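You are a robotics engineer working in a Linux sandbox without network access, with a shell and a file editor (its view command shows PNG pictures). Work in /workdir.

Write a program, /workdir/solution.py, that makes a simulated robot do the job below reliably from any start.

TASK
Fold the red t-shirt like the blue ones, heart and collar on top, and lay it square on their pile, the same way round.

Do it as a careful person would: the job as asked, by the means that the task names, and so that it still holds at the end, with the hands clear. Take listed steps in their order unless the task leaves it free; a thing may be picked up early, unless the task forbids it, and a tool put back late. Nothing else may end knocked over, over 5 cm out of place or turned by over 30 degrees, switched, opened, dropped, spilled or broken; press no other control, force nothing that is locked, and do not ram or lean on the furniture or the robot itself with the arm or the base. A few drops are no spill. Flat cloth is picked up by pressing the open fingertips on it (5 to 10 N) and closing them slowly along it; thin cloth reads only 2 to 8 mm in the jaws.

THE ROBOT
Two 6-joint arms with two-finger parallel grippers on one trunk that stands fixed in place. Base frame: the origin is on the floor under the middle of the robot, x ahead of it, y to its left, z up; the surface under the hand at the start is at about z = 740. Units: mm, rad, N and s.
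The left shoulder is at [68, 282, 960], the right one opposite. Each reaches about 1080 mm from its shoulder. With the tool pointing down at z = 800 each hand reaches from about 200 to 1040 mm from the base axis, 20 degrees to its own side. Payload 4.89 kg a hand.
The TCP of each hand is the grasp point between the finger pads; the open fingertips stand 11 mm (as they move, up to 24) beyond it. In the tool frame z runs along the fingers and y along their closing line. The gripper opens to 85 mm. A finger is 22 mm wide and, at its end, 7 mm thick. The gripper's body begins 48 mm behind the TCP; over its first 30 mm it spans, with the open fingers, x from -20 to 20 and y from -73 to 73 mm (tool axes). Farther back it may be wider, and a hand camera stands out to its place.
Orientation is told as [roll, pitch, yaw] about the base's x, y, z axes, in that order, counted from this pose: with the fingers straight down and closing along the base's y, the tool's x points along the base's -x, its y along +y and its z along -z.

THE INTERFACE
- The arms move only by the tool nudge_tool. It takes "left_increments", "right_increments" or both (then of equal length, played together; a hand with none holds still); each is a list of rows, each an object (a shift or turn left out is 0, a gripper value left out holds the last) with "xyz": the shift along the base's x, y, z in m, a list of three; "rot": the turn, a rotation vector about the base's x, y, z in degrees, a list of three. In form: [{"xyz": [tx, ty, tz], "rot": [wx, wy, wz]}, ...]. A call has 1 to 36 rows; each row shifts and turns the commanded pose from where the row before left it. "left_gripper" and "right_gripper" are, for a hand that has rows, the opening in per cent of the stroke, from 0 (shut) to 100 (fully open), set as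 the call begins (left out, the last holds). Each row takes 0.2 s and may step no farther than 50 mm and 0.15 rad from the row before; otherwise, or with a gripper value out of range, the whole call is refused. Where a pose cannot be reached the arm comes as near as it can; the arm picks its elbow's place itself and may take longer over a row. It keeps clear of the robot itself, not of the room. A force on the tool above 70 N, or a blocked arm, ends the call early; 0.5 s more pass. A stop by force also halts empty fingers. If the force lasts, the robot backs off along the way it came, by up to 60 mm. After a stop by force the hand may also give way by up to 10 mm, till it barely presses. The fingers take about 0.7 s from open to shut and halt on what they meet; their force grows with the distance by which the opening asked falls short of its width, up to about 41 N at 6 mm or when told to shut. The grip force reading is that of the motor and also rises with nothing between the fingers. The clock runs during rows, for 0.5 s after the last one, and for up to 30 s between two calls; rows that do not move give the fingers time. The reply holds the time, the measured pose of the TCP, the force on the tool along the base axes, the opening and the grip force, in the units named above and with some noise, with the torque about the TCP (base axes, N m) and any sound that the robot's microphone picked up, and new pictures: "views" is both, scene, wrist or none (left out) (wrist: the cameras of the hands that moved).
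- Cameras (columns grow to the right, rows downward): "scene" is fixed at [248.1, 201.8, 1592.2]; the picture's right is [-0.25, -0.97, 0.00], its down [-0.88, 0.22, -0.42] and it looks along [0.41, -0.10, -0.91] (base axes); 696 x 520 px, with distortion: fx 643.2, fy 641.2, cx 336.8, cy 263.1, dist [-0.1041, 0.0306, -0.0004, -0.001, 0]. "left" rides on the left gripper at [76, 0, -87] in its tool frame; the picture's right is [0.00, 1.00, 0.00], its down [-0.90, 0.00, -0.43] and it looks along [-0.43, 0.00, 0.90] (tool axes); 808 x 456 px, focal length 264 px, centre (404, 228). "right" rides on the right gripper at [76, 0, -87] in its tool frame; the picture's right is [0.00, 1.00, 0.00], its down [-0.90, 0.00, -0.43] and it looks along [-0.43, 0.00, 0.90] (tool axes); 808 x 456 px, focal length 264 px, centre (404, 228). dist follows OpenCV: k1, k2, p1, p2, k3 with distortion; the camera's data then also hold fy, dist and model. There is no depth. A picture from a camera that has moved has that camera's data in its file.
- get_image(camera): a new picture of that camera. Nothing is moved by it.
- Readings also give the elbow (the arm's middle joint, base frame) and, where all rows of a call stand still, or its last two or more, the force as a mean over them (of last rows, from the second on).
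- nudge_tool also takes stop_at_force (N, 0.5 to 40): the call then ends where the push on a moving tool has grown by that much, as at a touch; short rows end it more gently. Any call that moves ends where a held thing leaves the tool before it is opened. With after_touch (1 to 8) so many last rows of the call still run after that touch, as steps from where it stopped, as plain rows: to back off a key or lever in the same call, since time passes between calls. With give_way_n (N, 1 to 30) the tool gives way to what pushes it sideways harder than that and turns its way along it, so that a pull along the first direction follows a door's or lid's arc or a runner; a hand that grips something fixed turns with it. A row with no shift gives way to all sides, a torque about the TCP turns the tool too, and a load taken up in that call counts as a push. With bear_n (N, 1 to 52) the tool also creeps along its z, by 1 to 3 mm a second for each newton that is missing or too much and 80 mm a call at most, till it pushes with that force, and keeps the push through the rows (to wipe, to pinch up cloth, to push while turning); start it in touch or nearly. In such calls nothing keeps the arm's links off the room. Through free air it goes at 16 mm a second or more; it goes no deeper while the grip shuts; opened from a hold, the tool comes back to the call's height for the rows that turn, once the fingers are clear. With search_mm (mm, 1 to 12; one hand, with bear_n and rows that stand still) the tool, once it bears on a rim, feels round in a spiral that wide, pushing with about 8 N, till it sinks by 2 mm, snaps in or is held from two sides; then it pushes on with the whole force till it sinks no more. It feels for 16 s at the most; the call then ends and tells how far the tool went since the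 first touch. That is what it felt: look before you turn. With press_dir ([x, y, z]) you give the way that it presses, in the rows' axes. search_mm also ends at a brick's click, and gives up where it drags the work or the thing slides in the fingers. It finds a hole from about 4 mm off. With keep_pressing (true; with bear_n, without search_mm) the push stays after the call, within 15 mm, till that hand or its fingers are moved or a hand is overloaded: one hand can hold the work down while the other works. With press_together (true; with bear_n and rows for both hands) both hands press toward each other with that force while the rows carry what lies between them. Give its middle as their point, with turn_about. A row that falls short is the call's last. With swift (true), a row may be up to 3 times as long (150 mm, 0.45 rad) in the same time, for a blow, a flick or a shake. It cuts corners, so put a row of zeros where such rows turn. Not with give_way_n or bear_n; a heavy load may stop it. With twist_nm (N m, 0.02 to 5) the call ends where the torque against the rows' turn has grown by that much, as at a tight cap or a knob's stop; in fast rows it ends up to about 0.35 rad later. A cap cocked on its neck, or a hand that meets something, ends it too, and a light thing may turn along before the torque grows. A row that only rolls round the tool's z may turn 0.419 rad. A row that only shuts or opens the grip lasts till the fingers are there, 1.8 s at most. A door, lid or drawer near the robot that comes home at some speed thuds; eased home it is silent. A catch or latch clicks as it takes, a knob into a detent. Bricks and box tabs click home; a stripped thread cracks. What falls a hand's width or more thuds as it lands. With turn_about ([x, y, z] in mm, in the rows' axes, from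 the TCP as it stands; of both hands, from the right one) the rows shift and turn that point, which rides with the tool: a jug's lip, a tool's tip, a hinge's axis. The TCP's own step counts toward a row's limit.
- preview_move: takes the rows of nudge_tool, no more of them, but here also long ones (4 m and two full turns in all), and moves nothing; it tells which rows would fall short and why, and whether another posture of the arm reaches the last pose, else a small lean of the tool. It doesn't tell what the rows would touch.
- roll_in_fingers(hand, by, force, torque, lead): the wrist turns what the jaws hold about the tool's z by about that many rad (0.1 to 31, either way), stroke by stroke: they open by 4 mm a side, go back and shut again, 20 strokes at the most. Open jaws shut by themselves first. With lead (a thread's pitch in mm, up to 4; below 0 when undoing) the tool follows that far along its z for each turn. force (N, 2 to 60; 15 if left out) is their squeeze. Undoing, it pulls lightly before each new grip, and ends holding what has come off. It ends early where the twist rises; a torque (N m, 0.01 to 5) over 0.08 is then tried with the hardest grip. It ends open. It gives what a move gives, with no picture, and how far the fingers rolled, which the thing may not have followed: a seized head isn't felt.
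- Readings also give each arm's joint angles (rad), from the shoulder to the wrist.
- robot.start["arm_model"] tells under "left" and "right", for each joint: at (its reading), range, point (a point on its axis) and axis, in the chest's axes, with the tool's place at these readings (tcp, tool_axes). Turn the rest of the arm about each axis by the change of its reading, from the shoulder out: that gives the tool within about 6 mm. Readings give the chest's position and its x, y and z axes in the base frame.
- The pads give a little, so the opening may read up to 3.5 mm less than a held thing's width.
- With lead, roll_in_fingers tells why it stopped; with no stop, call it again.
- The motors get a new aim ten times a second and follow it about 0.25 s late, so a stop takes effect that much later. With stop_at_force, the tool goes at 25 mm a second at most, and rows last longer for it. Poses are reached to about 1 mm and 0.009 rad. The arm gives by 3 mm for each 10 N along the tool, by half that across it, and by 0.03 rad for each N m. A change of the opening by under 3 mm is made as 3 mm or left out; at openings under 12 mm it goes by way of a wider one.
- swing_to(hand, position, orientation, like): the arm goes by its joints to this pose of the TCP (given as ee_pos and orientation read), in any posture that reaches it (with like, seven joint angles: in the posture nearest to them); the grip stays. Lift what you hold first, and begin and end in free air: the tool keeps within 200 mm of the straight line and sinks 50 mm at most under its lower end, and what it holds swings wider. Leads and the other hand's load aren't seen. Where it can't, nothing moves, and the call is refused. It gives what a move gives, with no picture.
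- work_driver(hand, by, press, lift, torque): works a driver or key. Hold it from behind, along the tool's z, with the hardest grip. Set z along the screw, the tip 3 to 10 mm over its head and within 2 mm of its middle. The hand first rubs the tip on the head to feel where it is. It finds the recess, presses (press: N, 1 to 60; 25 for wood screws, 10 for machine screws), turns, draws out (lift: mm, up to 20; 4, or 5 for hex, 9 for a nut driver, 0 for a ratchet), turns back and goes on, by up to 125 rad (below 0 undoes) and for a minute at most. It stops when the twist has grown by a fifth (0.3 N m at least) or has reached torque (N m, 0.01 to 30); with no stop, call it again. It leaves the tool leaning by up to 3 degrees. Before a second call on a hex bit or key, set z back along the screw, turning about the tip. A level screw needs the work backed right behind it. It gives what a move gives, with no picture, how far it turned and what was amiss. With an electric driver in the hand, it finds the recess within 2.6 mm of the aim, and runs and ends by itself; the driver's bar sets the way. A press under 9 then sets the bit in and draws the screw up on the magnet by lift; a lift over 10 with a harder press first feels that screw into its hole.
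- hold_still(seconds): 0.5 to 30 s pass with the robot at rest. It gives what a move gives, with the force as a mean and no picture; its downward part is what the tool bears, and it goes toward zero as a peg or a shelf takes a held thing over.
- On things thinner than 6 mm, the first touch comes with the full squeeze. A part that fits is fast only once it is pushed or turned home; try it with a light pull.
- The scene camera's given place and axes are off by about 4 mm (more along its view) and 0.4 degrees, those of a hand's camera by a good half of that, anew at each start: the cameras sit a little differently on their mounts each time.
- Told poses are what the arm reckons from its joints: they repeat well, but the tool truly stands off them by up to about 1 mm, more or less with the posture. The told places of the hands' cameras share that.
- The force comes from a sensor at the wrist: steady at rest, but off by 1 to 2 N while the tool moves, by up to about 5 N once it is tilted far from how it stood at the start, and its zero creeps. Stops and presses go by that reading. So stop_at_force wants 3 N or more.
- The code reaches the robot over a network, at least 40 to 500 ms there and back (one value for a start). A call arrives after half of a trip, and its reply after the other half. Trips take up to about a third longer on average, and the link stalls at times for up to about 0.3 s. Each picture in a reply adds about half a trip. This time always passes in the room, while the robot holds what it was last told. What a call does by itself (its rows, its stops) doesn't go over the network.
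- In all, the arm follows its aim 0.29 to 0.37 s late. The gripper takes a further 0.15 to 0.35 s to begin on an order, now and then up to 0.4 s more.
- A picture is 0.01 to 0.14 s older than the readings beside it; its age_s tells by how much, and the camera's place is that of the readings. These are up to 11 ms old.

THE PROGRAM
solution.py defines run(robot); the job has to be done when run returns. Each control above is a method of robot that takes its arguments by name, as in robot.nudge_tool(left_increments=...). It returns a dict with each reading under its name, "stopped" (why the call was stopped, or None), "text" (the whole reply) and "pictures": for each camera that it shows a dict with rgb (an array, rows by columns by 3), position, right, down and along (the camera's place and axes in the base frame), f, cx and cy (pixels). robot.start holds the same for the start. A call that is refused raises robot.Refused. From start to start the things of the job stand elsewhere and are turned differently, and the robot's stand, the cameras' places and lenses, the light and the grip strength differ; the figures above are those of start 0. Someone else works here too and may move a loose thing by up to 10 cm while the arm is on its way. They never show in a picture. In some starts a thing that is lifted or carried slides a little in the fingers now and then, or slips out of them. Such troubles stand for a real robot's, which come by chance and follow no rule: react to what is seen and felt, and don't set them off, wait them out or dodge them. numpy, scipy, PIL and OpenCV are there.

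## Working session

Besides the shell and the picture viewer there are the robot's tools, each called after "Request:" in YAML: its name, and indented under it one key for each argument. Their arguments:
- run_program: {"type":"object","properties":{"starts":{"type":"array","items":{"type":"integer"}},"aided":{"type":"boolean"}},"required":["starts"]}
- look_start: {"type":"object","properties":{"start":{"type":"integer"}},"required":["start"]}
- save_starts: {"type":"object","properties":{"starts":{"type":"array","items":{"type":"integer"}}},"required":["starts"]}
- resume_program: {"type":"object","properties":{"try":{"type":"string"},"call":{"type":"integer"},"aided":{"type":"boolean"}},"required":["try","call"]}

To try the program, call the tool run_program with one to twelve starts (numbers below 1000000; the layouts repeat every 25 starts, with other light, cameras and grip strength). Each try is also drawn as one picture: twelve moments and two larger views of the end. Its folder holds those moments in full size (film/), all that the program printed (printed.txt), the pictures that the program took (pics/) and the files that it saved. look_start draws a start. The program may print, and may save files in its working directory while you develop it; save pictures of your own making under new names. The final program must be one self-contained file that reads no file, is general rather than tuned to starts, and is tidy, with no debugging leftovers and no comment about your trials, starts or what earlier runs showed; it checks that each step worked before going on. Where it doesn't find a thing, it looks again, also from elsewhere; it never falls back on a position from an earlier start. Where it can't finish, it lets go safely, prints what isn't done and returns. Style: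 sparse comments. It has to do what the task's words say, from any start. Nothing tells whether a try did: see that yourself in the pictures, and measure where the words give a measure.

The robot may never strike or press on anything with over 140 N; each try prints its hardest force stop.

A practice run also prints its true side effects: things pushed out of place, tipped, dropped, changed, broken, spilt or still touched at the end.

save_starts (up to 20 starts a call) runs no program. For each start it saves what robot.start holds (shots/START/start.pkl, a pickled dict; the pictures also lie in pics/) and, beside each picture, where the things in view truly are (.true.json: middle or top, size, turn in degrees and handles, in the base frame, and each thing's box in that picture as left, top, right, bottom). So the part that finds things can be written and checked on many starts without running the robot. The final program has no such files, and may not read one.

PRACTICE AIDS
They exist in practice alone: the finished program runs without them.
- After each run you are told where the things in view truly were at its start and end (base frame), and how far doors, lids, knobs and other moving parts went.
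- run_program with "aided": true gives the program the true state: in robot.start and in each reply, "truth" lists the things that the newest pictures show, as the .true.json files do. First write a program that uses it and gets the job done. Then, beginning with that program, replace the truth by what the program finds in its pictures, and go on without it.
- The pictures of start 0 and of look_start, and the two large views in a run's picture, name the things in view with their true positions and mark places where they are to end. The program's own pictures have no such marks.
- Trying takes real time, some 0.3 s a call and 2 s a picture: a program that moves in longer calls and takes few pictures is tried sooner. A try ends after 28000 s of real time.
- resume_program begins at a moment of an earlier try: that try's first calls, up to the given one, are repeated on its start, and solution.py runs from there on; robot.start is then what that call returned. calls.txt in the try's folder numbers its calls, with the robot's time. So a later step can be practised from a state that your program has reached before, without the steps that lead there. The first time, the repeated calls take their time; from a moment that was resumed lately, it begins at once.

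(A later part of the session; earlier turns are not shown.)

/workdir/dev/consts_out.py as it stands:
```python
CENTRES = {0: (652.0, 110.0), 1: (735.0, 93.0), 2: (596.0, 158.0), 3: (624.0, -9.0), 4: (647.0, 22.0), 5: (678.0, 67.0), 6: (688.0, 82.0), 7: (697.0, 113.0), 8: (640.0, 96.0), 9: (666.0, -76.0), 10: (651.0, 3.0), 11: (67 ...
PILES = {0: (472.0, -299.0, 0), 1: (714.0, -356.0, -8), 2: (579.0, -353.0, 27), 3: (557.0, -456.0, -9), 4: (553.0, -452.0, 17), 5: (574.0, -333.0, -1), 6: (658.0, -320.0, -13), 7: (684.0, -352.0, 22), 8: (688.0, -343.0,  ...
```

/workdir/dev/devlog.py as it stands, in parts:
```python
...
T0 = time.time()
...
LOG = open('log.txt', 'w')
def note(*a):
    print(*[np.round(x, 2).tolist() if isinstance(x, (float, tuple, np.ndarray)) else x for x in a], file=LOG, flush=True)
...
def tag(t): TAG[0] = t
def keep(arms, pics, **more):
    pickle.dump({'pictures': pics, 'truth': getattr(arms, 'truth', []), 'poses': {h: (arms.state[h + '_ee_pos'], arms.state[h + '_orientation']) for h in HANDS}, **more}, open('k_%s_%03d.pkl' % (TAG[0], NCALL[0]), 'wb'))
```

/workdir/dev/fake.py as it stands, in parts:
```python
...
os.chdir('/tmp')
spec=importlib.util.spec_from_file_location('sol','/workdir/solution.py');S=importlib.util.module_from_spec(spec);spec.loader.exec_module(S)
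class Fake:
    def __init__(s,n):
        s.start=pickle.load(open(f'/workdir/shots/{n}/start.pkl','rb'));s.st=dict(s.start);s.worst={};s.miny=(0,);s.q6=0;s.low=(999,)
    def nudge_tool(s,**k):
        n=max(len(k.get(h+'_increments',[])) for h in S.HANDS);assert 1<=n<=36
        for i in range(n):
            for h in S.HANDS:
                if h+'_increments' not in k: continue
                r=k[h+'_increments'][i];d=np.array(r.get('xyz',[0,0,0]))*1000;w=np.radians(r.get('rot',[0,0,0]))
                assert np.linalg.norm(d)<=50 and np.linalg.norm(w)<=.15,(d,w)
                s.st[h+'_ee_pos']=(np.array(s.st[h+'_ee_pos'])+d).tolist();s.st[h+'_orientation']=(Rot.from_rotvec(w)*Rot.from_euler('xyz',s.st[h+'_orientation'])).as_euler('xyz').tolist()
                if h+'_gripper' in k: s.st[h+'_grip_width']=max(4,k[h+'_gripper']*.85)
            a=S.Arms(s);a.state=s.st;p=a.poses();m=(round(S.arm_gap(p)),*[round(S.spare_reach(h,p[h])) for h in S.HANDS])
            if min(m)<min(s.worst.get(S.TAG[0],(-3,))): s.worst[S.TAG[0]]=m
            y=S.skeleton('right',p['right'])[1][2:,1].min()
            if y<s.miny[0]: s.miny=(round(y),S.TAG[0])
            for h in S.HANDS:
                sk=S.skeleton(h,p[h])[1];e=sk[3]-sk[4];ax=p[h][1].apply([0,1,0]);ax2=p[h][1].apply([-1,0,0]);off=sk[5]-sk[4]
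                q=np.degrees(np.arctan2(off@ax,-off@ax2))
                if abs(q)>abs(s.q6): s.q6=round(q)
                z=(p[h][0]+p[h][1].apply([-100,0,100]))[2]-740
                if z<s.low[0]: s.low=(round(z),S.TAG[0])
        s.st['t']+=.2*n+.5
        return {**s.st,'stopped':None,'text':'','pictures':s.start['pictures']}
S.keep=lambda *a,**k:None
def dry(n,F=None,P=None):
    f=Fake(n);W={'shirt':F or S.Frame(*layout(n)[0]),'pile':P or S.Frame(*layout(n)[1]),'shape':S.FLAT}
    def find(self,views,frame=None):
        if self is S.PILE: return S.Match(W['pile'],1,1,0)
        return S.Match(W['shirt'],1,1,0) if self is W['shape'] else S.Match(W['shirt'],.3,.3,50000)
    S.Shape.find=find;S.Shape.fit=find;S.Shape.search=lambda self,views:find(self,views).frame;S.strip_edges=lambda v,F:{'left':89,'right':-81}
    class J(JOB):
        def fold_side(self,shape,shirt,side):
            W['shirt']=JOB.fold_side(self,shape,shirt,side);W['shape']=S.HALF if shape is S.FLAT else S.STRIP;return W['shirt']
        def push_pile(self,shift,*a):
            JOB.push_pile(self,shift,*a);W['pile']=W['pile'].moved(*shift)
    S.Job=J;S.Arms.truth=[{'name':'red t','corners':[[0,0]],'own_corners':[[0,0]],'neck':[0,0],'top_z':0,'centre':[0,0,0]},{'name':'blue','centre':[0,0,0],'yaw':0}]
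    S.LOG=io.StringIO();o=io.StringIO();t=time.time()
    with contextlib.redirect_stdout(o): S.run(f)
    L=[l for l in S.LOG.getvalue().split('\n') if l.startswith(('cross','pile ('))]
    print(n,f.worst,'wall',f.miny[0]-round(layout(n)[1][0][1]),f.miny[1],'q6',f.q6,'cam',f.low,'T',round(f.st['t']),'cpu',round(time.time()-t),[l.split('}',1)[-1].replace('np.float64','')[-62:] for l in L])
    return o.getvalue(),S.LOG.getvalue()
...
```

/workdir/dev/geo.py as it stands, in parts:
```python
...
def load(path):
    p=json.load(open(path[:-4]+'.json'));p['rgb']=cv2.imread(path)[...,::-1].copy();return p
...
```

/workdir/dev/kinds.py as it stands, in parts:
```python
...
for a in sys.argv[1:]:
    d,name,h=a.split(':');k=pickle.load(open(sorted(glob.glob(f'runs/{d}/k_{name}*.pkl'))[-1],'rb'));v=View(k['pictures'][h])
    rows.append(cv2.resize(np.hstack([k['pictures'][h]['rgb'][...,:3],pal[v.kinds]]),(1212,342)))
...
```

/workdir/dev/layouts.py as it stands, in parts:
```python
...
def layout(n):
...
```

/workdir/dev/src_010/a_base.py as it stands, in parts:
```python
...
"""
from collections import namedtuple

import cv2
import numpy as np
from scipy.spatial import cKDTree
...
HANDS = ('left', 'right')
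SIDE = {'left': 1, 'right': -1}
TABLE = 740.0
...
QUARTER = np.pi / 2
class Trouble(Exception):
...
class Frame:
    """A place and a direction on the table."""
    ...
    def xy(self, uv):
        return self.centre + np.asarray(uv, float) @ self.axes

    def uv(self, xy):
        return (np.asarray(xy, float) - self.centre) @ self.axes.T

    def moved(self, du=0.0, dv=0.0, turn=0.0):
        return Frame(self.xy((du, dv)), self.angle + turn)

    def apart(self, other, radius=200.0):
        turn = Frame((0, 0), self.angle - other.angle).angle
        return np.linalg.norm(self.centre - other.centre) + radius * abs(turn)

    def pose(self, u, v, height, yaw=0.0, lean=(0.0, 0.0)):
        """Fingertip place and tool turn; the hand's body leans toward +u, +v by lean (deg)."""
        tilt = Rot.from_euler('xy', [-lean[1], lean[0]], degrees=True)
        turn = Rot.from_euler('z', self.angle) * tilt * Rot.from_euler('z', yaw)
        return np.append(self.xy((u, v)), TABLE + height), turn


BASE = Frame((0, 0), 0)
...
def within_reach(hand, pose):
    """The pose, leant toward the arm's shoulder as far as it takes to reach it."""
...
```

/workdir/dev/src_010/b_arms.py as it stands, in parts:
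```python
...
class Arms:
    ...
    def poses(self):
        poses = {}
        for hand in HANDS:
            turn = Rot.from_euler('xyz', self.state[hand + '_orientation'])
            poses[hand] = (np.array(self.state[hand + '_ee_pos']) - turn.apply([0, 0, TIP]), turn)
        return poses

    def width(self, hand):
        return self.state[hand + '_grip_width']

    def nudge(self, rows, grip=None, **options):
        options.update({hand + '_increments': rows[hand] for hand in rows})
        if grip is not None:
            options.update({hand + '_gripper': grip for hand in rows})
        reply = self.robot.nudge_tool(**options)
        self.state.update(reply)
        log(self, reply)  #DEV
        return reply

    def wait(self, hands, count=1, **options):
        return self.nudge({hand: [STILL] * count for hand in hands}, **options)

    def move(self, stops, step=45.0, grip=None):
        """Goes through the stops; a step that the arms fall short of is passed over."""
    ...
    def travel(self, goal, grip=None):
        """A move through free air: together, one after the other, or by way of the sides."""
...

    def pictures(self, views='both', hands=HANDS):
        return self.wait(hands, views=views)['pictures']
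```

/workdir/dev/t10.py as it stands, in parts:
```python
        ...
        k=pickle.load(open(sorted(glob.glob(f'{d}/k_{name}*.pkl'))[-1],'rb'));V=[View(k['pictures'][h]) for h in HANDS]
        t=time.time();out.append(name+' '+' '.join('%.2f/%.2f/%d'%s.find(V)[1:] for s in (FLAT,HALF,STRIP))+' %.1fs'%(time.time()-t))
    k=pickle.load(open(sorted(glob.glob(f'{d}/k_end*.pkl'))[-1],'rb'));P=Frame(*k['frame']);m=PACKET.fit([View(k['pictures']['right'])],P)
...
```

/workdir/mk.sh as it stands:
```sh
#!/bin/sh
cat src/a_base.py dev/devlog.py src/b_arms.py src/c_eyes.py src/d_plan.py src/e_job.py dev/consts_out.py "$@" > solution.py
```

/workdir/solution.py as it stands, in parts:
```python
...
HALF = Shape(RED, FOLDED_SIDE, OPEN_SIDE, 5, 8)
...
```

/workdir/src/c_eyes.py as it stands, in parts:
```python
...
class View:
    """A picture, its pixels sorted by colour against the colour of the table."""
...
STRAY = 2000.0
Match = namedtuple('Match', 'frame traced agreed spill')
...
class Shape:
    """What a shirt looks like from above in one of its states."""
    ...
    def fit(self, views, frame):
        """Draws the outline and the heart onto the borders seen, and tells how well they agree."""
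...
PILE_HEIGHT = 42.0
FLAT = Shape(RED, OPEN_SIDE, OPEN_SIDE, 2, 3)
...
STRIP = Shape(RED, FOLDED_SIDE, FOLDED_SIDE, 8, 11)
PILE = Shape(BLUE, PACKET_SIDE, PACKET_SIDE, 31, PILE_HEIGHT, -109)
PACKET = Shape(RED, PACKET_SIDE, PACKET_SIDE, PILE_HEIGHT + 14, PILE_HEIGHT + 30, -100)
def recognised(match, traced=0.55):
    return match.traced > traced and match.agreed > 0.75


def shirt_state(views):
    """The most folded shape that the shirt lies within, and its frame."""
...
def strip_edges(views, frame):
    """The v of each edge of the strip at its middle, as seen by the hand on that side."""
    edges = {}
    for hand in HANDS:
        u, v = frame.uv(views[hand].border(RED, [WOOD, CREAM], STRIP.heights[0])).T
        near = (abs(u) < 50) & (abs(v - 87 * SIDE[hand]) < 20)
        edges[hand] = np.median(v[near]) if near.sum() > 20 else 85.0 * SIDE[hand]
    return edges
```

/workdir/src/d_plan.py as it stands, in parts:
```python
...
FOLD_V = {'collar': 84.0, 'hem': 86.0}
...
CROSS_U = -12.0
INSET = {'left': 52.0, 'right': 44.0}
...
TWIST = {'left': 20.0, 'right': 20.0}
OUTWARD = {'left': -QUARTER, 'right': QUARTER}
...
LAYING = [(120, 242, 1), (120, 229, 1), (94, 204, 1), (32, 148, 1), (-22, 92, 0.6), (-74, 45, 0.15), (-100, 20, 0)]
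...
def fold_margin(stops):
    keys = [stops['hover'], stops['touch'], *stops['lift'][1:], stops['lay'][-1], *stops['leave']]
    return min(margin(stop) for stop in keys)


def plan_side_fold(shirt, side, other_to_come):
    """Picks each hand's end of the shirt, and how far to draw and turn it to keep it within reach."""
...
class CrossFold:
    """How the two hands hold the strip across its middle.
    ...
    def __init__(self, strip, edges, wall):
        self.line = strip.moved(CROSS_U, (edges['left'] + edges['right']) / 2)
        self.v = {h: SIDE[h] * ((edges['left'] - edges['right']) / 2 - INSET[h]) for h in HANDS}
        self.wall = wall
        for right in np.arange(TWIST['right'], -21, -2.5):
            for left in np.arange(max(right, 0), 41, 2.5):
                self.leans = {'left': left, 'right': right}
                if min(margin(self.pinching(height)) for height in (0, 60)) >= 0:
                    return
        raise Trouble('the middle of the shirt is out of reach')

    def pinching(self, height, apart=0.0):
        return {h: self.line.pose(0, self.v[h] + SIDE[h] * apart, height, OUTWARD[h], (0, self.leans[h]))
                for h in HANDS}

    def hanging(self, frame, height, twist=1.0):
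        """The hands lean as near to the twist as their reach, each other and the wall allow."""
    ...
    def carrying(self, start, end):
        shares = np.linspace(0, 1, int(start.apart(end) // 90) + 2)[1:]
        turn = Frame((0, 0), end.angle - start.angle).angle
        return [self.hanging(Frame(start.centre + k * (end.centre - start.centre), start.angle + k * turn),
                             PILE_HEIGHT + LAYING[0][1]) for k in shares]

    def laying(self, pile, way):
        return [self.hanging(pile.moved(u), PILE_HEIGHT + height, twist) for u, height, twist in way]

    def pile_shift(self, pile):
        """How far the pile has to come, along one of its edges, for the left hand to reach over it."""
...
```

```bash
cd /workdir && cat > src/e_job.py <<'E'
# ---------------------------------------------------------------- the job

LOOKOUTS = [{'left': (600, 320), 'right': (600, -300)}, {'left': (760, 200), 'right': (760, -200)},
            {'left': (480, 180), 'right': (480, -180)}]
ROUNDS = 8
ONE_LAYER, MORE_LAYERS = 1.5, 4.0


class Job:
    def __init__(self, robot):
        self.arms = Arms(robot)
        self.first_views = [View(picture) for picture in robot.start['pictures'].values()]
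        self.undone = 'the shirt is not folded and not on the pile'
        self.pile = self.wall = self.doubted = None
        self.pulled = np.zeros(2)
        self.way_down = []

    def views(self, hands=HANDS, cameras='wrist'):
        pictures = self.arms.wait(hands, views=cameras)['pictures']
        keep(self.arms, pictures)  #DEV
        return [View(pictures[name]) for name in (hands if cameras == 'wrist' else pictures)]

    def look_around(self):
        for lookout in LOOKOUTS:
            tag('around')  #DEV
            self.arms.travel({h: within_reach(h, BASE.pose(*lookout[h], 320)) for h in HANDS})
            yield self.views(cameras='both')

    def find_shirt(self, guess):
        for elsewhere in chain([None], self.look_around()):
            if elsewhere:
                guess = shirt_state(elsewhere)[1]
            over = Frame(np.clip(guess.centre, (480, -150), (800, 280)), np.clip(guess.angle, -0.7, 0.7))
            tag('shirt')  #DEV
            self.arms.travel({h: within_reach(h, over.pose(0, 115 * SIDE[h], 260, OUTWARD[h])) for h in HANDS}, 45)
            views = self.views()
            shape, frame = shirt_state(views)
            if shape:
                return shape, frame, views
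        raise Trouble('the shirt was not found lying smooth on the table')

    def sight_pile(self, views):
        for views in chain([views], self.look_around()):
            match = PILE.find(views)
            note('sight', match.frame, match[1:])  #DEV
            if recognised(match, 0.15):
                return match.frame
        raise Trouble('the pile was not found')

    def view_pile(self):
        self.arms.travel({'left': BASE.pose(560, 260, 240, OUTWARD['left']),
                          'right': within_reach('right', self.pile.pose(0, 25, 290, OUTWARD['right']))})
        return self.views(['right'])

    def find_pile(self):
        for _ in range(3):
            tag('pile')  #DEV
            views = self.view_pile()
            match = PILE.find(views)
            note('pile', match.frame, match[1:])  #DEV
            if recognised(match):
                self.pile = match.frame
                return
            self.pile = self.sight_pile(views)

    def pinch(self, shape, frame, least):
        match = shape.fit(self.views(), frame)
        note('touch check', frame.apart(match.frame), match[1:])  #DEV
        seen_twice = self.doubted and self.doubted.apart(frame) < 10
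        if (match.agreed < 0.7 or frame.apart(match.frame) > 28) and not seen_twice:
            self.doubted = frame
            raise Trouble('the shirt has been moved')
        for _ in range(3):
            self.arms.wait(HANDS, 5, bear_n=7)
            if min(self.arms.push(h) for h in HANDS) > 4:
                break
        self.arms.wait(HANDS, 3, grip=0, bear_n=7)
        self.check_hold(least)

    def check_hold(self, least=ONE_LAYER):
        for hand in HANDS:
            if not least < self.arms.width(hand) < 20:
                raise Trouble('the %s hand does not hold the cloth' % hand)

    def carry(self, stops, step, way_down):
        self.way_down = way_down
        self.arms.move(stops, step)
        self.check_hold()

    def release(self, grip):
        self.arms.wait(HANDS, grip=grip)
        self.way_down = []

    def let_go(self):
        """Puts down what the hands hold, opens them and lifts them clear."""
        tag('letgo')  #DEV
        with suppress(Trouble):
            if self.way_down:
                self.arms.move(self.way_down, 20)
        self.release(45)
        with suppress(Trouble):
            self.arms.move([{h: (np.append(tip[:2], max(tip[2], TABLE + 150)), turn)
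                             for h, (tip, turn) in self.arms.poses().items()}], 30)

    def fold_side(self, shape, shirt):
        goal, stops = plan_side_fold(shirt, 1 if shape is FLAT else -1, shape is FLAT)
        note('plan', shirt, goal, fold_margin(stops))  #DEV
        tag('touch1' if shape is FLAT else 'touch2')  #DEV
        self.arms.travel(stops['hover'], 45)
        self.arms.move([stops['touch']])
        self.pinch(shape, shirt, ONE_LAYER)
        tag('lift')  #DEV
        self.carry(stops['lift'], 25, [stops['touch']])
        self.carry(stops['lay'], 18, stops['lay'][-1:])
        self.release(22)
        self.arms.move(stops['leave'], 30)
        return goal

    def push_pile(self, shift, lean=0.0):
        """Slides the pile along one of its own axes, with the open fingertips low on its edge."""
        way = self.pile.moved(turn=np.arctan2(shift[1], shift[0]))
        start = -(125.5 if shift[0] else 105.5)
        end = start + np.linalg.norm(shift)
        yaw = np.pi * (np.cos(way.angle - QUARTER / 2) < 0)

        def at(u, height):
            return {'right': way.pose(u, 0, height, yaw, (-lean, 0))}

        tag('push')  #DEV
        self.arms.travel(at(start - 22, 130), 70)
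        self.arms.move([at(start - 22, 5)], 25)
        self.arms.move([at(end, 5)], 8)
        self.arms.move([at(end - 22, 8), at(end - 25, 130)], 30)
        self.pile = self.pile.moved(*shift)

    def fetch_pile(self, fold):
        self.find_pile()
        for _ in range(2):
            shift, before = fold.pile_shift(self.pile), self.pile
            note('shift', shift)  #DEV
            if not shift.any():
                break
            self.push_pile(shift + 10 * np.sign(shift))
            self.find_pile()
            self.pulled += before.uv(self.pile.centre)

    def return_pile(self):
        for shift in np.diag(-self.pulled):
            if np.linalg.norm(shift) > 30:
                self.push_pile(shift, 35)
                self.pulled += shift

    def fold_onto_pile(self, strip, edges):
        fold = CrossFold(strip, edges, self.wall)
        note('cross', edges, fold.leans)  #DEV
        self.fetch_pile(fold)
        tag('touch3')  #DEV
        self.arms.travel(fold.pinching(90, 12), 50)
        self.arms.move([fold.pinching(45), fold.pinching(13)])
        self.pinch(STRIP, strip, MORE_LAYERS)
        rise = [fold.pinching(35)] + [fold.hanging(fold.line, h) for h in (130, 200, PILE_HEIGHT + LAYING[0][1])]
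        tag('hang')  #DEV
        self.carry(rise, 25, rise[:1])
        place = fold.line
        for _ in range(3):
            tag('over')  #DEV
            over = self.pile.moved(LAYING[0][0])
            self.carry(fold.carrying(place, over), 25, rise[::-1])
            self.arms.wait(HANDS, 2)
            place, match = over, PILE.find(self.views(['right']))
            if not recognised(match, 0.3):
                match = PILE.find(self.views(cameras='both'))
            note('pile check', self.pile.apart(match.frame), match[1:])  #DEV
            if not recognised(match, 0.3) or self.pile.apart(match.frame) < 15:
                break
            self.pile = match.frame
        tag('lay')  #DEV
        lay = fold.laying(self.pile, LAYING[1:])
        self.carry(lay, 18, lay[-1:])
        self.release(28)
        out = {h: (tip + turn.apply([0, 0, 30]) + np.append(-8 * self.pile.axes[0], 8), turn)
               for h, (tip, turn) in self.arms.poses().items()}
        clear = {h: (tip + np.append(40 * self.pile.axes[1] * (h == 'left'), 80), turn)
                 for h, (tip, turn) in out.items()}
        self.arms.move([out, clear], 30)

    def check_packet(self, within):
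        tag('end')  #DEV
        views = self.view_pile()
        match = PACKET.fit(views, self.pile)
        note('packet', self.pile.uv(match.frame.centre), np.degrees(match.frame.angle - self.pile.angle), match[1:])  #DEV
        if not recognised(match) or match.spill > STRAY or self.pile.apart(match.frame, 110) > within:
            raise Trouble('the last look does not show it so')

    def work(self):
        self.pile = self.sight_pile(self.first_views)
        self.wall = self.pile.centre[1] - 190
        shirt = FLAT.find(self.first_views).frame
        for _ in range(ROUNDS):
            shape, shirt, views = self.find_shirt(shirt)
            try:
                if shape is STRIP:
                    self.fold_onto_pile(shirt, strip_edges(views, shirt))
                    break
                shirt = self.fold_side(shape, shirt)
            except Trouble as trouble:
                print('Starting this fold again:', trouble)
                self.let_go()
        else:
            raise Trouble('the folds did not come out right')
        self.undone = 'the shirt may not lie neat and square on the pile'
        self.check_packet(25)
        if np.abs(self.pulled).max() > 30:
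            self.undone = 'the pile may not be back in its place with the shirt square on it'
            self.return_pile()
            self.check_packet(45)


def run(robot):
    job = Job(robot)
    try:
        job.work()
        print('The shirt is folded and lies on the pile.')
    except (Trouble, robot.Refused) as trouble:
        print('Not done: %s (%s).' % (job.undone, trouble))
        with suppress(Trouble, robot.Refused):
            job.let_go()
            job.return_pile()
E
python - <<'E'
p='src/a_base.py'; s=open(p).read()
s=s.replace("from collections import namedtuple\n","from collections import namedtuple\nfrom contextlib import suppress\nfrom itertools import chain\n")
open(p,'w').write(s)
p='src/b_arms.py'; s=open(p).read()
s=s.replace('''    def nudge(self''','''    def push(self, hand):
        return self.poses()[hand][1].apply([0, 0, 1]) @ self.state[hand + '_contact_force']

    def nudge(self''')
a=s.index("\n    def pictures(")
s=s[:a]+"\n\n"
open(p,'w').write(s)
p='src/c_eyes.py'; s=open(p).read()
s=s.replace("""    for hand in HANDS:
        u, v = frame.uv(views[hand].border""","""    for hand, view in zip(HANDS, views):
        u, v = frame.uv(view.border""")
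open(p,'w').write(s)
E
cat > dev/e8.py <<'E'

real_run=run
def red(a): return [t for t in a.truth if t['name'].startswith('red t')][0]
def run(robot):
    global TAUT,CROSS_U
    jobs=[];init=Job.__init__
    def spy(self,r): init(self,r); jobs.append(self)
    Job.__init__=spy
    V0=[View(p) for p in robot.start['pictures'].values()];F=FLAT.find(V0).frame;P=PILE.find(V0).frame
    key=min(CENTRES,key=lambda k:np.linalg.norm(np.array(CENTRES[k])-F.xy((6,0)))+np.linalg.norm(PILES[k][:2]-P.centre))
    V=VARIANTS.get(key,{})
    if 'i' in V: INSET.update(zip(HANDS,V['i']))
    if 't' in V: TWIST.update(zip(HANDS,V['t']))
    if 'f' in V: FOLD_V.update(zip(('collar','hem'),V['f']))
    TAUT=V.get('s',TAUT);CROSS_U=V.get('c',CROSS_U)
    if 'hook' in V: V['hook'](robot)
    real_run(robot); Job.__init__=init
    j=jobs[0];a=j.arms
    tag('final'); a.travel({'left':within_reach('left',j.pile.pose(0,230,110,OUTWARD['left'],(0,42))),'right':j.pile.pose(0,25,290,OUTWARD['right'])},grip=100)
    p=a.wait(HANDS,views='wrist')['pictures'];P=j.pile
    if not getattr(a,'truth',None): keep(a,p,frame=(P.centre,P.angle)); return
    b=max([t for t in a.truth if 'blue' in t['name']] or [{'centre':[0,0,0]}],key=lambda t:t['centre'][2])
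    if b['centre'][2]>760: P=Frame(b['centre'],np.radians((b['yaw']+180)%180-90))
    keep(a,p,frame=(P.centre,P.angle));t=red(a)
    I=lambda x:P.uv(np.array(x)[...,:2]).round().astype(int).tolist()
    print(key,{k:v for k,v in V.items() if k!='hook'},'corners',I(t['corners']),'neck',I(t['neck']),'hem',I(t['own_corners'])[:2],'top',t['top_z'],t['centre'][2])
E
cat > dev/v11.py <<'E'
VARIANTS={0:{},5:{},9:{},11:{},
 12:dict(t=(28,20)),16:dict(t=(28,20)),17:dict(t=(28,20)),13:dict(t=(28,20)),
 18:dict(i=(56,52),t=(24,24)),19:dict(i=(56,52),t=(24,24)),2:dict(i=(56,52),t=(24,24)),23:dict(i=(56,52),t=(24,24))}
E
./mk.sh dev/e8.py dev/v11.py && python - <<'E'
p='dev/fake.py'; s=open(p).read()
a=s.index("def dry(")
s=s[:a]+'''def dry(n,F=None,P=None,quiet=False):
    f=Fake(n);f.Refused=KeyError;W={'shirt':F or S.Frame(*layout(n)[0]),'pile':P or S.Frame(*layout(n)[1]),'shape':S.FLAT};y0=W['pile'].centre[1]
    def find(self,views,frame=None):
        if self in (S.PILE,S.PACKET): return S.Match(W['pile'],1,1,0)
        return S.Match(W['shirt'],1,1,0) if self is W['shape'] else S.Match(W['shirt'],.3,.3,50000)
    S.Shape.find=find;S.Shape.fit=find;S.strip_edges=lambda v,F:{'left':89,'right':-87};S.View=lambda p:p;S.Arms.push=lambda s,h:7
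    class J(JOB):
        def fold_side(self,shape,shirt):
            W['shirt']=JOB.fold_side(self,shape,shirt);W['shape']=S.HALF if shape is S.FLAT else S.STRIP;return W['shirt']
        def push_pile(self,shift,*a):
            JOB.push_pile(self,shift,*a);W['pile']=W['pile'].moved(*shift)
    S.Job=J;S.LOG=io.StringIO();o=io.StringIO();t=time.time()
    if hasattr(S,'VARIANTS') and 'V' in os.environ:
        V=S.VARIANTS.get(n,{});S.INSET.update(zip(S.HANDS,V.get('i',I0)));S.TWIST.update(zip(S.HANDS,V.get('t',T0)))
    with contextlib.redirect_stdout(o): getattr(S,'real_run',S.run)(f)
    L=[l for l in S.LOG.getvalue().split('\\n') if l.startswith(('cross','shift'))]
    msg='' if o.getvalue().startswith('The shirt is f') else o.getvalue()
    if not quiet or msg or f.worst: print(n,W['shirt'],W['pile'],f.worst,'wall',f.miny[0]-round(y0),f.miny[1],'q6',f.q6,'cam',f.low,'T',round(f.st['t']),'cpu',round(time.time()-t),*[l.split('}',1)[-1].replace('np.float64','').replace("'",'') for l in L if l!='shift [0.0, 0.0]'],msg)
    return o.getvalue(),S.LOG.getvalue()
JOB=S.Job;I0=list(S.INSET.values());T0=list(S.TWIST.values())
if __name__=='__main__':
    for n in map(int,sys.argv[1:] or range(25)): dry(n)
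'''
s=s.replace("max(4,k[h","max(6,k[h")
open(p,'w').write(s)
E
V=1 python dev/fake.py
```

```text
0 (659, 139) at 0.9 deg (472, -299) at 0.0 deg {} wall -162 over q6 103 cam (50, 'touch3') T 73 cpu 1  {left: (30.0), right: (20.0)} 
1 (740, 206) at 27.4 deg (714, -356) at -8.0 deg {'lift': (-10, 33, 189)} wall -187 over q6 -96 cam (84, 'touch3') T 74 cpu 1  {left: (15.0), right: (7.5)} 
2 (590, 157) at 10.2 deg (579, -353) at 27.0 deg {} wall -139 lay q6 -127 cam (28, 'touch3') T 74 cpu 1  {left: (39.0), right: (21.5)} 
3 (618, -9) at -1.0 deg (557, -456) at -9.0 deg {} wall -146 over q6 -105 cam (50, 'touch3') T 73 cpu 1  {left: (30.0), right: (20.0)} 
4 (641, 19) at 23.8 deg (553, -452) at 17.0 deg {} wall -117 lay q6 -132 cam (50, 'touch3') T 73 cpu 1  {left: (30.0), right: (20.0)} 
5 (671, 67) at -3.0 deg (574, -333) at -1.0 deg {} wall -159 lay q6 -99 cam (50, 'touch3') T 72 cpu 1  {left: (30.0), right: (20.0)} 
6 (682, 101) at 7.0 deg (658, -320) at -13.0 deg {} wall -183 lay q6 88 cam (50, 'touch3') T 72 cpu 1  {left: (30.0), right: (20.0)} 
7 (691, 112) at 8.3 deg (684, -352) at 22.0 deg {} wall -143 lay q6 -121 cam (50, 'touch3') T 72 cpu 1  {left: (30.0), right: (20.0)} 
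8 (634, 94) at 21.0 deg (688, -343) at 12.0 deg {} wall -151 lay q6 -110 cam (50, 'touch3') T 72 cpu 1  {left: (30.0), right: (20.0)} 
9 (660, 64) at 4.1 deg (679, -471) at 25.0 deg {} wall -118 lay q6 -138 cam (50, 'touch3') T 73 cpu 1  {left: (30.0), right: (20.0)} 
10 (644, 22) at 8.1 deg (540, -465) at -10.0 deg {} wall -143 lay q6 -106 cam (50, 'touch3') T 73 cpu 1  {left: (30.0), right: (20.0)} 
11 (667, 63) at 2.4 deg (645, -564) at 18.0 deg {} wall -170 push q6 -142 cam (50, 'touch3') T 95 cpu 1  {left: (30.0), right: (20.0)} shift [0.0, 50.0] 
12 (635, 94) at 11.2 deg (507, -355) at -3.0 deg {} wall -156 over q6 -101 cam (50, 'touch3') T 73 cpu 1  {left: (30.0), right: (20.0)} 
13 (679, 66) at 19.2 deg (718, -439) at -28.0 deg {} wall -164 push q6 -92 cam (30, 'push') T 101 cpu 2  {left: (30.0), right: (20.0)} shift [-90.0, 0.0] 
14 (661, 120) at 11.1 deg (681, -330) at 30.0 deg {} wall -141 lay q6 -128 cam (50, 'touch3') T 72 cpu 1  {left: (30.0), right: (20.0)} 
15 (585, -21) at 9.7 deg (562, -406) at -23.0 deg {} wall -175 over q6 87 cam (50, 'touch3') T 72 cpu 1  {left: (30.0), right: (20.0)} 
16 (621, -27) at 4.4 deg (577, -437) at -5.0 deg {} wall -145 lay q6 -106 cam (50, 'touch3') T 72 cpu 1  {left: (30.0), right: (20.0)} 
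17 (694, 116) at 3.6 deg (593, -377) at 0.0 deg {} wall -150 lay q6 -104 cam (50, 'touch3') T 73 cpu 1  {left: (30.0), right: (20.0)} 
18 (591, 114) at 7.7 deg (490, -332) at 5.0 deg {} wall -152 lay q6 -107 cam (28, 'touch3') T 72 cpu 1  {left: (39.0), right: (21.5)} 
19 (691, 115) at 2.9 deg (655, -389) at 33.0 deg {} wall -130 lay q6 -138 cam (28, 'touch3') T 73 cpu 1  {left: (39.0), right: (21.5)} 
20 (582, -12) at 7.9 deg (659, -402) at 33.0 deg {} wall -125 lay q6 -141 cam (50, 'touch3') T 72 cpu 1  {left: (30.0), right: (20.0)} 
21 (678, 75) at 14.4 deg (627, -393) at 19.0 deg {} wall -135 lay q6 -123 cam (50, 'touch3') T 73 cpu 1  {left: (30.0), right: (20.0)} 
22 (652, -37) at -4.5 deg (556, -442) at 16.0 deg {} wall -120 lay q6 -129 cam (50, 'touch3') T 72 cpu 1  {left: (30.0), right: (20.0)} 
23 (669, 81) at -1.1 deg (678, -422) at 34.0 deg {} wall -124 lay q6 -142 cam (28, 'touch3') T 73 cpu 1  {left: (39.0), right: (21.5)} 
24 (658, 39) at 6.3 deg (706, -418) at -24.0 deg {} wall -159 push q6 87 cam (30, 'push') T 98 cpu 1  {left: (30.0), right: (20.0)} shift [-60.0, 0.0] 
```

```bash
cd /workdir && sed -i 's/np.arange(max(right, 0), 41, 2.5)/np.arange(max(right, 0), 36, 2.5)/' src/d_plan.py && ./mk.sh dev/e8.py dev/v11.py && V=1 python dev/fake.py 2 18 19 23 && python -m pyflakes solution.py 2>/dev/null | head; python - <<'E'
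# smoke test of the real perception inside the job, on saved pictures
import sys,pickle,glob,os
os.chdir('/tmp');src=open('/workdir/solution.py').read();exec(src)
for d in sorted(glob.glob('/workdir/runs/010_start*'))[:4]:
    for name in ('flat','half','strip'):
        k=pickle.load(open(sorted(glob.glob(f'{d}/k_{name}*.pkl'))[-1],'rb'));V=[View(k['pictures'][h]) for h in HANDS]
        sh,F=shirt_state(V);print(name,[FLAT,HALF,STRIP].index(sh),F,strip_edges(V,F) if sh is STRIP else '',end='; ')
    print()
for n in range(25):
    s=pickle.load(open(f'/workdir/shots/{n}/start.pkl','rb'));m=PILE.find([View(p) for p in s['pictures'].values()]);print('%.2f/%.2f'%m[1:3],end=' ')
E
```

```text
2 (590, 157) at 10.2 deg (579, -353) at 27.0 deg {} wall -147 lay q6 -128 cam (40, 'touch3') T 74 cpu 1  {left: (34.0), right: (19.0)} 
18 (591, 114) at 7.7 deg (490, -332) at 5.0 deg {} wall -160 lay q6 -108 cam (40, 'touch3') T 72 cpu 1  {left: (34.0), right: (19.0)} 
19 (691, 115) at 2.9 deg (655, -389) at 33.0 deg {} wall -138 lay q6 -138 cam (40, 'touch3') T 73 cpu 1  {left: (34.0), right: (19.0)} 
23 (669, 81) at -1.1 deg (678, -422) at 34.0 deg {} wall -132 lay q6 -143 cam (40, 'touch3') T 73 cpu 1  {left: (34.0), right: (19.0)} 
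flat 0 (729, 93) at 3.3 deg ; half 1 (735, 223) at 26.7 deg ; strip 2 (741, 216) at 24.9 deg {'left': np.float64(89.02274253892404), 'right': -85.0}; 
flat 0 (620, -10) at -0.6 deg ; half 1 (623, 8) at -0.8 deg ; strip 2 (623, -2) at -1.8 deg {'left': np.float64(83.99095316887912), 'right': np.float64(-97.4558300146634)}; 
flat 0 (642, 20) at 23.8 deg ; half 1 (637, 39) at 23.3 deg ; strip 2 (644, 23) at 25.8 deg {'left': np.float64(94.6174378461647), 'right': np.float64(-84.54023837295969)}; 
flat 0 (682, 82) at 7.1 deg ; half 1 (681, 120) at 6.7 deg ; strip 2 (686, 111) at 6.4 deg {'left': np.float64(87.21214380146726), 'right': np.float64(-90.24064812102725)}; 
0.83/1.00 1.00/1.00 1.00/1.00 0.83/1.00 0.91/1.00 0.98/0.99 0.97/1.00 0.89/1.00 0.89/1.00 0.91/1.00 1.00/1.00 0.93/0.99 0.87/1.00 0.94/1.00 0.93/0.99 1.00/1.00 0.92/1.00 1.00/1.00 0.95/1.00 0.98/1.00 1.00/1.00 0.92/1.00 0.95/1.00 0.77/0.99 0.99/0.99 
```

Request:
run_program:
  starts: [50,55,59,61,62,66,67,63,68,69,52,73]
  aided: true

```text
start 50: the program ran to its end; ended at 104 s after 42 calls; force stops 0; side effects: none; picture: runs/011_start50/film.png
truly, at the start (base frame, mm): red t-shirt middle [652.0, 110.0, 742.0], its own corners (two of the hem, then the upper outer ends) [[443.0, 304.0, 742.0], [402.0, -26.0, 742.0], [735.0, -154.0, 743.0], [797.0, 346.0, 743.0]], the middle of its top edge [853.0, 85.0, 742.0], 100% lying open; folded blue t-shirt middle [472.0, -299.0, 771.0], turned -90.0 degrees; folded blue t-shirt middle [482.0, -296.0, 750.0], turned -92.0 degrees
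truly, at the end (base frame, mm): red t-shirt middle [453.0, -301.0, 798.0], its own corners (two of the hem, then the upper outer ends) [[522.0, -273.0, 796.0], [533.0, -342.0, 788.0], [488.0, -243.0, 816.0], [492.0, -287.0, 789.0]], the middle of its top edge [562.0, -310.0, 785.0], 27% lying open; folded blue t-shirt middle [472.0, -299.0, 771.0], turned -90.0 degrees; folded blue t-shirt middle [482.0, -296.0, 750.0], turned -92.0 degrees
The shirt is folded and lies on the pile.
0 {} corners [[-107, 88], [-108, -91], [90, -92], [87, 85]] neck [90, -11] hem [[50, 26], [61, -43]] top 822.0 798.0

start 55: the program ran to its end; ended at 101 s after 43 calls; force stops 0; side effects: none; picture: runs/011_start55/film.png
truly, at the start (base frame, mm): red t-shirt middle [678.0, 67.0, 742.0], its own corners (two of the hem, then the upper outer ends) [[455.0, 245.0, 742.0], [438.0, -88.0, 742.0], [780.0, -191.0, 743.0], [805.0, 313.0, 743.0]], the middle of its top edge [881.0, 56.0, 742.0], 100% lying open; folded blue t-shirt middle [574.0, -333.0, 771.0], turned -91.0 degrees; folded blue t-shirt middle [584.0, -331.0, 750.0], turned -93.0 degrees
truly, at the end (base frame, mm): red t-shirt middle [566.0, -320.0, 795.0], its own corners (two of the hem, then the upper outer ends) [[635.0, -234.0, 773.0], [622.0, -352.0, 786.0], [607.0, -300.0, 805.0], [663.0, -243.0, 781.0]], the middle of its top edge [682.0, -349.0, 808.0], 29% lying open; folded blue t-shirt middle [574.0, -333.0, 771.0], turned -91.0 degrees; folded blue t-shirt middle [584.0, -331.0, 750.0], turned -93.0 degrees
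The shirt is folded and lies on the pile.
5 {} corners [[-95, 77], [-117, -81], [99, -74], [76, 137]] neck [108, -14] hem [[59, 100], [48, -18]] top 826.0 795.0

start 59: the program ran to its end; ended at 145 s after 56 calls; force stops 0; side effects: none; picture: runs/011_start59/film.png
truly, at the start (base frame, mm): red t-shirt middle [666.0, -76.0, 742.0], its own corners (two of the hem, then the upper outer ends) [[424.0, 74.0, 742.0], [447.0, -258.0, 742.0], [798.0, -319.0, 743.0], [763.0, 184.0, 743.0]], the middle of its top edge [868.0, -61.0, 742.0], 100% lying open; folded blue t-shirt middle [679.0, -471.0, 771.0], turned -65.0 degrees; folded blue t-shirt middle [687.0, -465.0, 750.0], turned -68.0 degrees
truly, at the end (base frame, mm): red t-shirt middle [663.0, -472.0, 796.0], its own corners (two of the hem, then the upper outer ends) [[704.0, -415.0, 787.0], [695.0, -483.0, 788.0], [709.0, -394.0, 795.0], [736.0, -461.0, 783.0]], the middle of its top edge [782.0, -417.0, 783.0], 31% lying open; folded blue t-shirt middle [679.0, -471.0, 771.0], turned -65.0 degrees; folded blue t-shirt middle [687.0, -465.0, 750.0], turned -68.0 degrees
Starting this fold again: the left hand does not hold the cloth
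The shirt is folded and lies on the pile.
9 {} corners [[-114, 82], [-105, -88], [116, -83], [93, 109]] neck [116, 5] hem [[46, 40], [9, -18]] top 821.0 796.0

start 61: the program ran to its end; ended at 136 s after 59 calls; force stops 0; side effects: none; picture: runs/011_start61/film.png
truly, at the start (base frame, mm): red t-shirt middle [673.0, -36.0, 742.0], its own corners (two of the hem, then the upper outer ends) [[434.0, 120.0, 742.0], [449.0, -213.0, 742.0], [799.0, -283.0, 743.0], [777.0, 221.0, 743.0]], the middle of its top edge [876.0, -28.0, 742.0], 100% lying open; folded blue t-shirt middle [646.0, -564.0, 771.0], turned -72.0 degrees; folded blue t-shirt middle [655.0, -554.0, 750.0], turned -74.0 degrees
truly, at the end (base frame, mm): red t-shirt middle [626.0, -572.0, 796.0], its own corners (two of the hem, then the upper outer ends) [[695.0, -525.0, 789.0], [740.0, -597.0, 786.0], [669.0, -512.0, 807.0], [660.0, -555.0, 789.0]], the middle of its top edge [727.0, -534.0, 783.0], 27% lying open; folded blue t-shirt middle [641.0, -556.0, 771.0], turned -70.0 degrees; folded blue t-shirt middle [652.0, -553.0, 750.0], turned -71.0 degrees
Not done: the pile may not be back in its place with the shirt square on it (stopped in row 3 (right hand): the held thing left the tool; the commanded pose is now the measured one).
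11 {} corners [[-107, 77], [-112, -88], [85, -105], [88, 79]] neck [88, -9] hem [[61, 11], [79, -72]] top 821.0 796.0

start 62: the program ran to its end; ended at 120 s after 44 calls; force stops 0; side effects: none; picture: runs/011_start62/film.png
truly, at the start (base frame, mm): red t-shirt middle [641.0, 95.0, 742.0], its own corners (two of the hem, then the upper outer ends) [[382.0, 214.0, 742.0], [446.0, -113.0, 742.0], [803.0, -130.0, 743.0], [705.0, 365.0, 743.0]], the middle of its top edge [840.0, 135.0, 742.0], 100% lying open; folded blue t-shirt middle [507.0, -355.0, 771.0], turned -93.0 degrees; folded blue t-shirt middle [517.0, -354.0, 750.0], turned -95.0 degrees
truly, at the end (base frame, mm): red t-shirt middle [487.0, -358.0, 799.0], its own corners (two of the hem, then the upper outer ends) [[576.0, -354.0, 791.0], [573.0, -404.0, 794.0], [533.0, -305.0, 807.0], [534.0, -361.0, 794.0]], the middle of its top edge [596.0, -379.0, 787.0], 26% lying open; folded blue t-shirt middle [507.0, -355.0, 771.0], turned -93.0 degrees; folded blue t-shirt middle [517.0, -354.0, 750.0], turned -95.0 degrees
The shirt is folded and lies on the pile.
12 {'t': (28, 20)} corners [[-114, -83], [83, -97], [94, 71], [-107, 86]] neck [90, -19] hem [[69, 5], [68, -45]] top 820.0 799.0

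start 66: the program ran to its end; ended at 110 s after 43 calls; force stops 0; side effects: none; picture: runs/011_start66/film.png
truly, at the start (base frame, mm): red t-shirt middle [628.0, -27.0, 742.0], its own corners (two of the hem, then the upper outer ends) [[384.0, 122.0, 742.0], [410.0, -210.0, 742.0], [762.0, -269.0, 743.0], [723.0, 234.0, 743.0]], the middle of its top edge [830.0, -11.0, 742.0], 100% lying open; folded blue t-shirt middle [577.0, -437.0, 771.0], turned -95.0 degrees; folded blue t-shirt middle [587.0, -438.0, 750.0], turned -98.0 degrees
truly, at the end (base frame, mm): red t-shirt middle [557.0, -436.0, 798.0], its own corners (two of the hem, then the upper outer ends) [[628.0, -419.0, 787.0], [652.0, -468.0, 788.0], [603.0, -387.0, 807.0], [600.0, -437.0, 800.0]], the middle of its top edge [664.0, -452.0, 783.0], 25% lying open; folded blue t-shirt middle [577.0, -437.0, 771.0], turned -95.0 degrees; folded blue t-shirt middle [587.0, -438.0, 750.0], turned -98.0 degrees
The shirt is folded and lies on the pile.
16 {'t': (28, 20)} corners [[-109, -87], [88, -90], [90, 77], [-101, 89]] neck [88, -7] hem [[49, 22], [77, -24]] top 819.0 798.0

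start 67: the program ran to its end; ended at 108 s after 42 calls; force stops 0; side effects: none; picture: runs/011_start67/film.png
truly, at the start (base frame, mm): red t-shirt middle [700.0, -64.0, 742.0], its own corners (two of the hem, then the upper outer ends) [[459.0, 88.0, 742.0], [480.0, -244.0, 742.0], [830.0, -308.0, 743.0], [798.0, 195.0, 743.0]], the middle of its top edge [903.0, -51.0, 742.0], 100% lying open; folded blue t-shirt middle [593.0, -377.0, 771.0], turned -90.0 degrees; folded blue t-shirt middle [603.0, -374.0, 750.0], turned -93.0 degrees
truly, at the end (base frame, mm): red t-shirt middle [576.0, -378.0, 798.0], its own corners (two of the hem, then the upper outer ends) [[659.0, -367.0, 797.0], [652.0, -405.0, 790.0], [617.0, -315.0, 807.0], [614.0, -361.0, 799.0]], the middle of its top edge [689.0, -371.0, 797.0], 26% lying open; folded blue t-shirt middle [593.0, -377.0, 771.0], turned -90.0 degrees; folded blue t-shirt middle [603.0, -374.0, 750.0], turned -93.0 degrees
The shirt is folded and lies on the pile.
17 {'t': (28, 20)} corners [[-102, 90], [-111, -86], [97, -73], [91, 72]] neck [96, 6] hem [[66, 10], [59, -28]] top 828.0 798.0

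start 63: the program ran to its end; ended at 155 s after 59 calls; force stops 0; side effects: none; picture: runs/011_start63/film.png
truly, at the start (base frame, mm): red t-shirt middle [686.0, 30.0, 742.0], its own corners (two of the hem, then the upper outer ends) [[412.0, 111.0, 742.0], [522.0, -203.0, 742.0], [877.0, -171.0, 743.0], [711.0, 306.0, 743.0]], the middle of its top edge [877.0, 97.0, 742.0], 100% lying open; folded blue t-shirt middle [718.0, -439.0, 771.0], turned -118.0 degrees; folded blue t-shirt middle [726.0, -436.0, 750.0], turned -121.0 degrees
truly, at the end (base frame, mm): red t-shirt middle [714.0, -436.0, 795.0], its own corners (two of the hem, then the upper outer ends) [[819.0, -455.0, 785.0], [766.0, -509.0, 788.0], [782.0, -408.0, 803.0], [737.0, -462.0, 788.0]], the middle of its top edge [818.0, -469.0, 785.0], 29% lying open; folded blue t-shirt middle [721.0, -433.0, 771.0], turned -115.0 degrees; folded blue t-shirt middle [714.0, -423.0, 750.0], turned -117.0 degrees
Not done: the pile may not be back in its place with the shirt square on it (stopped in row 3 (right hand): the held thing left the tool; the commanded pose is now the measured one).
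13 {'t': (28, 20)} corners [[-101, -91], [97, -97], [96, 92], [-96, 83]] neck [103, 8] hem [[98, 21], [73, -50]] top 818.0 795.0

start 68: the program ran to its end; ended at 110 s after 43 calls; force stops 0; side effects: none; picture: runs/011_start68/film.png
truly, at the start (base frame, mm): red t-shirt middle [597.0, 115.0, 742.0], its own corners (two of the hem, then the upper outer ends) [[345.0, 249.0, 742.0], [390.0, -81.0, 742.0], [744.0, -120.0, 743.0], [677.0, 380.0, 743.0]], the middle of its top edge [798.0, 142.0, 742.0], 100% lying open; folded blue t-shirt middle [491.0, -332.0, 771.0], turned -85.0 degrees; folded blue t-shirt middle [503.0, -324.0, 750.0], turned -87.0 degrees
truly, at the end (base frame, mm): red t-shirt middle [473.0, -334.0, 798.0], its own corners (two of the hem, then the upper outer ends) [[567.0, -294.0, 789.0], [536.0, -334.0, 789.0], [514.0, -267.0, 804.0], [511.0, -351.0, 795.0]], the middle of its top edge [586.0, -340.0, 783.0], 25% lying open; folded blue t-shirt middle [491.0, -332.0, 771.0], turned -85.0 degrees; folded blue t-shirt middle [503.0, -324.0, 750.0], turned -87.0 degrees
The shirt is folded and lies on the pile.
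18 {'i': (56, 52), 't': (24, 24)} corners [[-101, 87], [-114, -81], [84, -94], [95, 73]] neck [94, -16] hem [[79, 31], [45, -6]] top 822.0 798.0

start 69: the program ran to its end; ended at 108 s after 43 calls; force stops 0; side effects: none; picture: runs/011_start69/film.png
truly, at the start (base frame, mm): red t-shirt middle [690.0, 20.0, 742.0], its own corners (two of the hem, then the upper outer ends) [[462.0, 191.0, 742.0], [455.0, -142.0, 742.0], [800.0, -235.0, 743.0], [810.0, 270.0, 743.0]], the middle of its top edge [893.0, 16.0, 742.0], 100% lying open; folded blue t-shirt middle [655.0, -389.0, 771.0], turned -57.0 degrees; folded blue t-shirt middle [660.0, -384.0, 750.0], turned -60.0 degrees
truly, at the end (base frame, mm): red t-shirt middle [641.0, -402.0, 799.0], its own corners (two of the hem, then the upper outer ends) [[690.0, -341.0, 787.0], [706.0, -384.0, 792.0], [648.0, -333.0, 813.0], [667.0, -380.0, 807.0]], the middle of its top edge [735.0, -345.0, 783.0], 26% lying open; folded blue t-shirt middle [655.0, -389.0, 771.0], turned -57.0 degrees; folded blue t-shirt middle [660.0, -384.0, 750.0], turned -60.0 degrees
The shirt is folded and lies on the pile.
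19 {'i': (56, 52), 't': (24, 24)} corners [[-100, 87], [-107, -89], [92, -94], [96, 71]] neck [91, -7] hem [[55, 21], [45, -24]] top 824.0 799.0

start 52: the program ran to its end; ended at 146 s after 53 calls; force stops 0; side effects: none; picture: runs/011_start52/film.png
truly, at the start (base frame, mm): red t-shirt middle [596.0, 158.0, 742.0], its own corners (two of the hem, then the upper outer ends) [[339.0, 281.0, 742.0], [398.0, -47.0, 742.0], [754.0, -70.0, 743.0], [664.0, 427.0, 743.0]], the middle of its top edge [796.0, 194.0, 742.0], 100% lying open; folded blue t-shirt middle [579.0, -353.0, 771.0], turned -63.0 degrees; folded blue t-shirt middle [586.0, -348.0, 750.0], turned -65.0 degrees
truly, at the end (base frame, mm): red t-shirt middle [559.0, -358.0, 798.0], its own corners (two of the hem, then the upper outer ends) [[591.0, -264.0, 791.0], [602.0, -345.0, 788.0], [594.0, -278.0, 803.0], [605.0, -327.0, 805.0]], the middle of its top edge [670.0, -302.0, 783.0], 29% lying open; folded blue t-shirt middle [579.0, -353.0, 771.0], turned -63.0 degrees; folded blue t-shirt middle [586.0, -348.0, 750.0], turned -65.0 degrees
Starting this fold again: the left hand does not hold the cloth
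The shirt is folded and lies on the pile.
2 {'i': (56, 52), 't': (24, 24)} corners [[-110, 84], [-111, -85], [104, -83], [93, 101]] neck [104, 4] hem [[51, 74], [24, -3]] top 823.0 798.0

start 73: the program ran to its end; ended at 105 s after 43 calls; force stops 0; side effects: none; picture: runs/011_start73/film.png
truly, at the start (base frame, mm): red t-shirt middle [675.0, 61.0, 742.0], its own corners (two of the hem, then the upper outer ends) [[447.0, 232.0, 742.0], [440.0, -101.0, 742.0], [785.0, -194.0, 743.0], [795.0, 311.0, 743.0]], the middle of its top edge [878.0, 57.0, 742.0], 100% lying open; folded blue t-shirt middle [678.0, -422.0, 771.0], turned -56.0 degrees; folded blue t-shirt middle [683.0, -417.0, 750.0], turned -59.0 degrees
truly, at the end (base frame, mm): red t-shirt middle [662.0, -433.0, 800.0], its own corners (two of the hem, then the upper outer ends) [[713.0, -378.0, 789.0], [740.0, -405.0, 792.0], [661.0, -365.0, 803.0], [708.0, -399.0, 801.0]], the middle of its top edge [759.0, -373.0, 783.0], 26% lying open; folded blue t-shirt middle [678.0, -422.0, 771.0], turned -56.0 degrees; folded blue t-shirt middle [683.0, -417.0, 750.0], turned -59.0 degrees
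The shirt is folded and lies on the pile.
23 {'i': (56, 52), 't': (24, 24)} corners [[-109, 77], [-107, -82], [87, -87], [95, 80]] neck [95, -5] hem [[54, 17], [61, -21]] top 823.0 800.0
```

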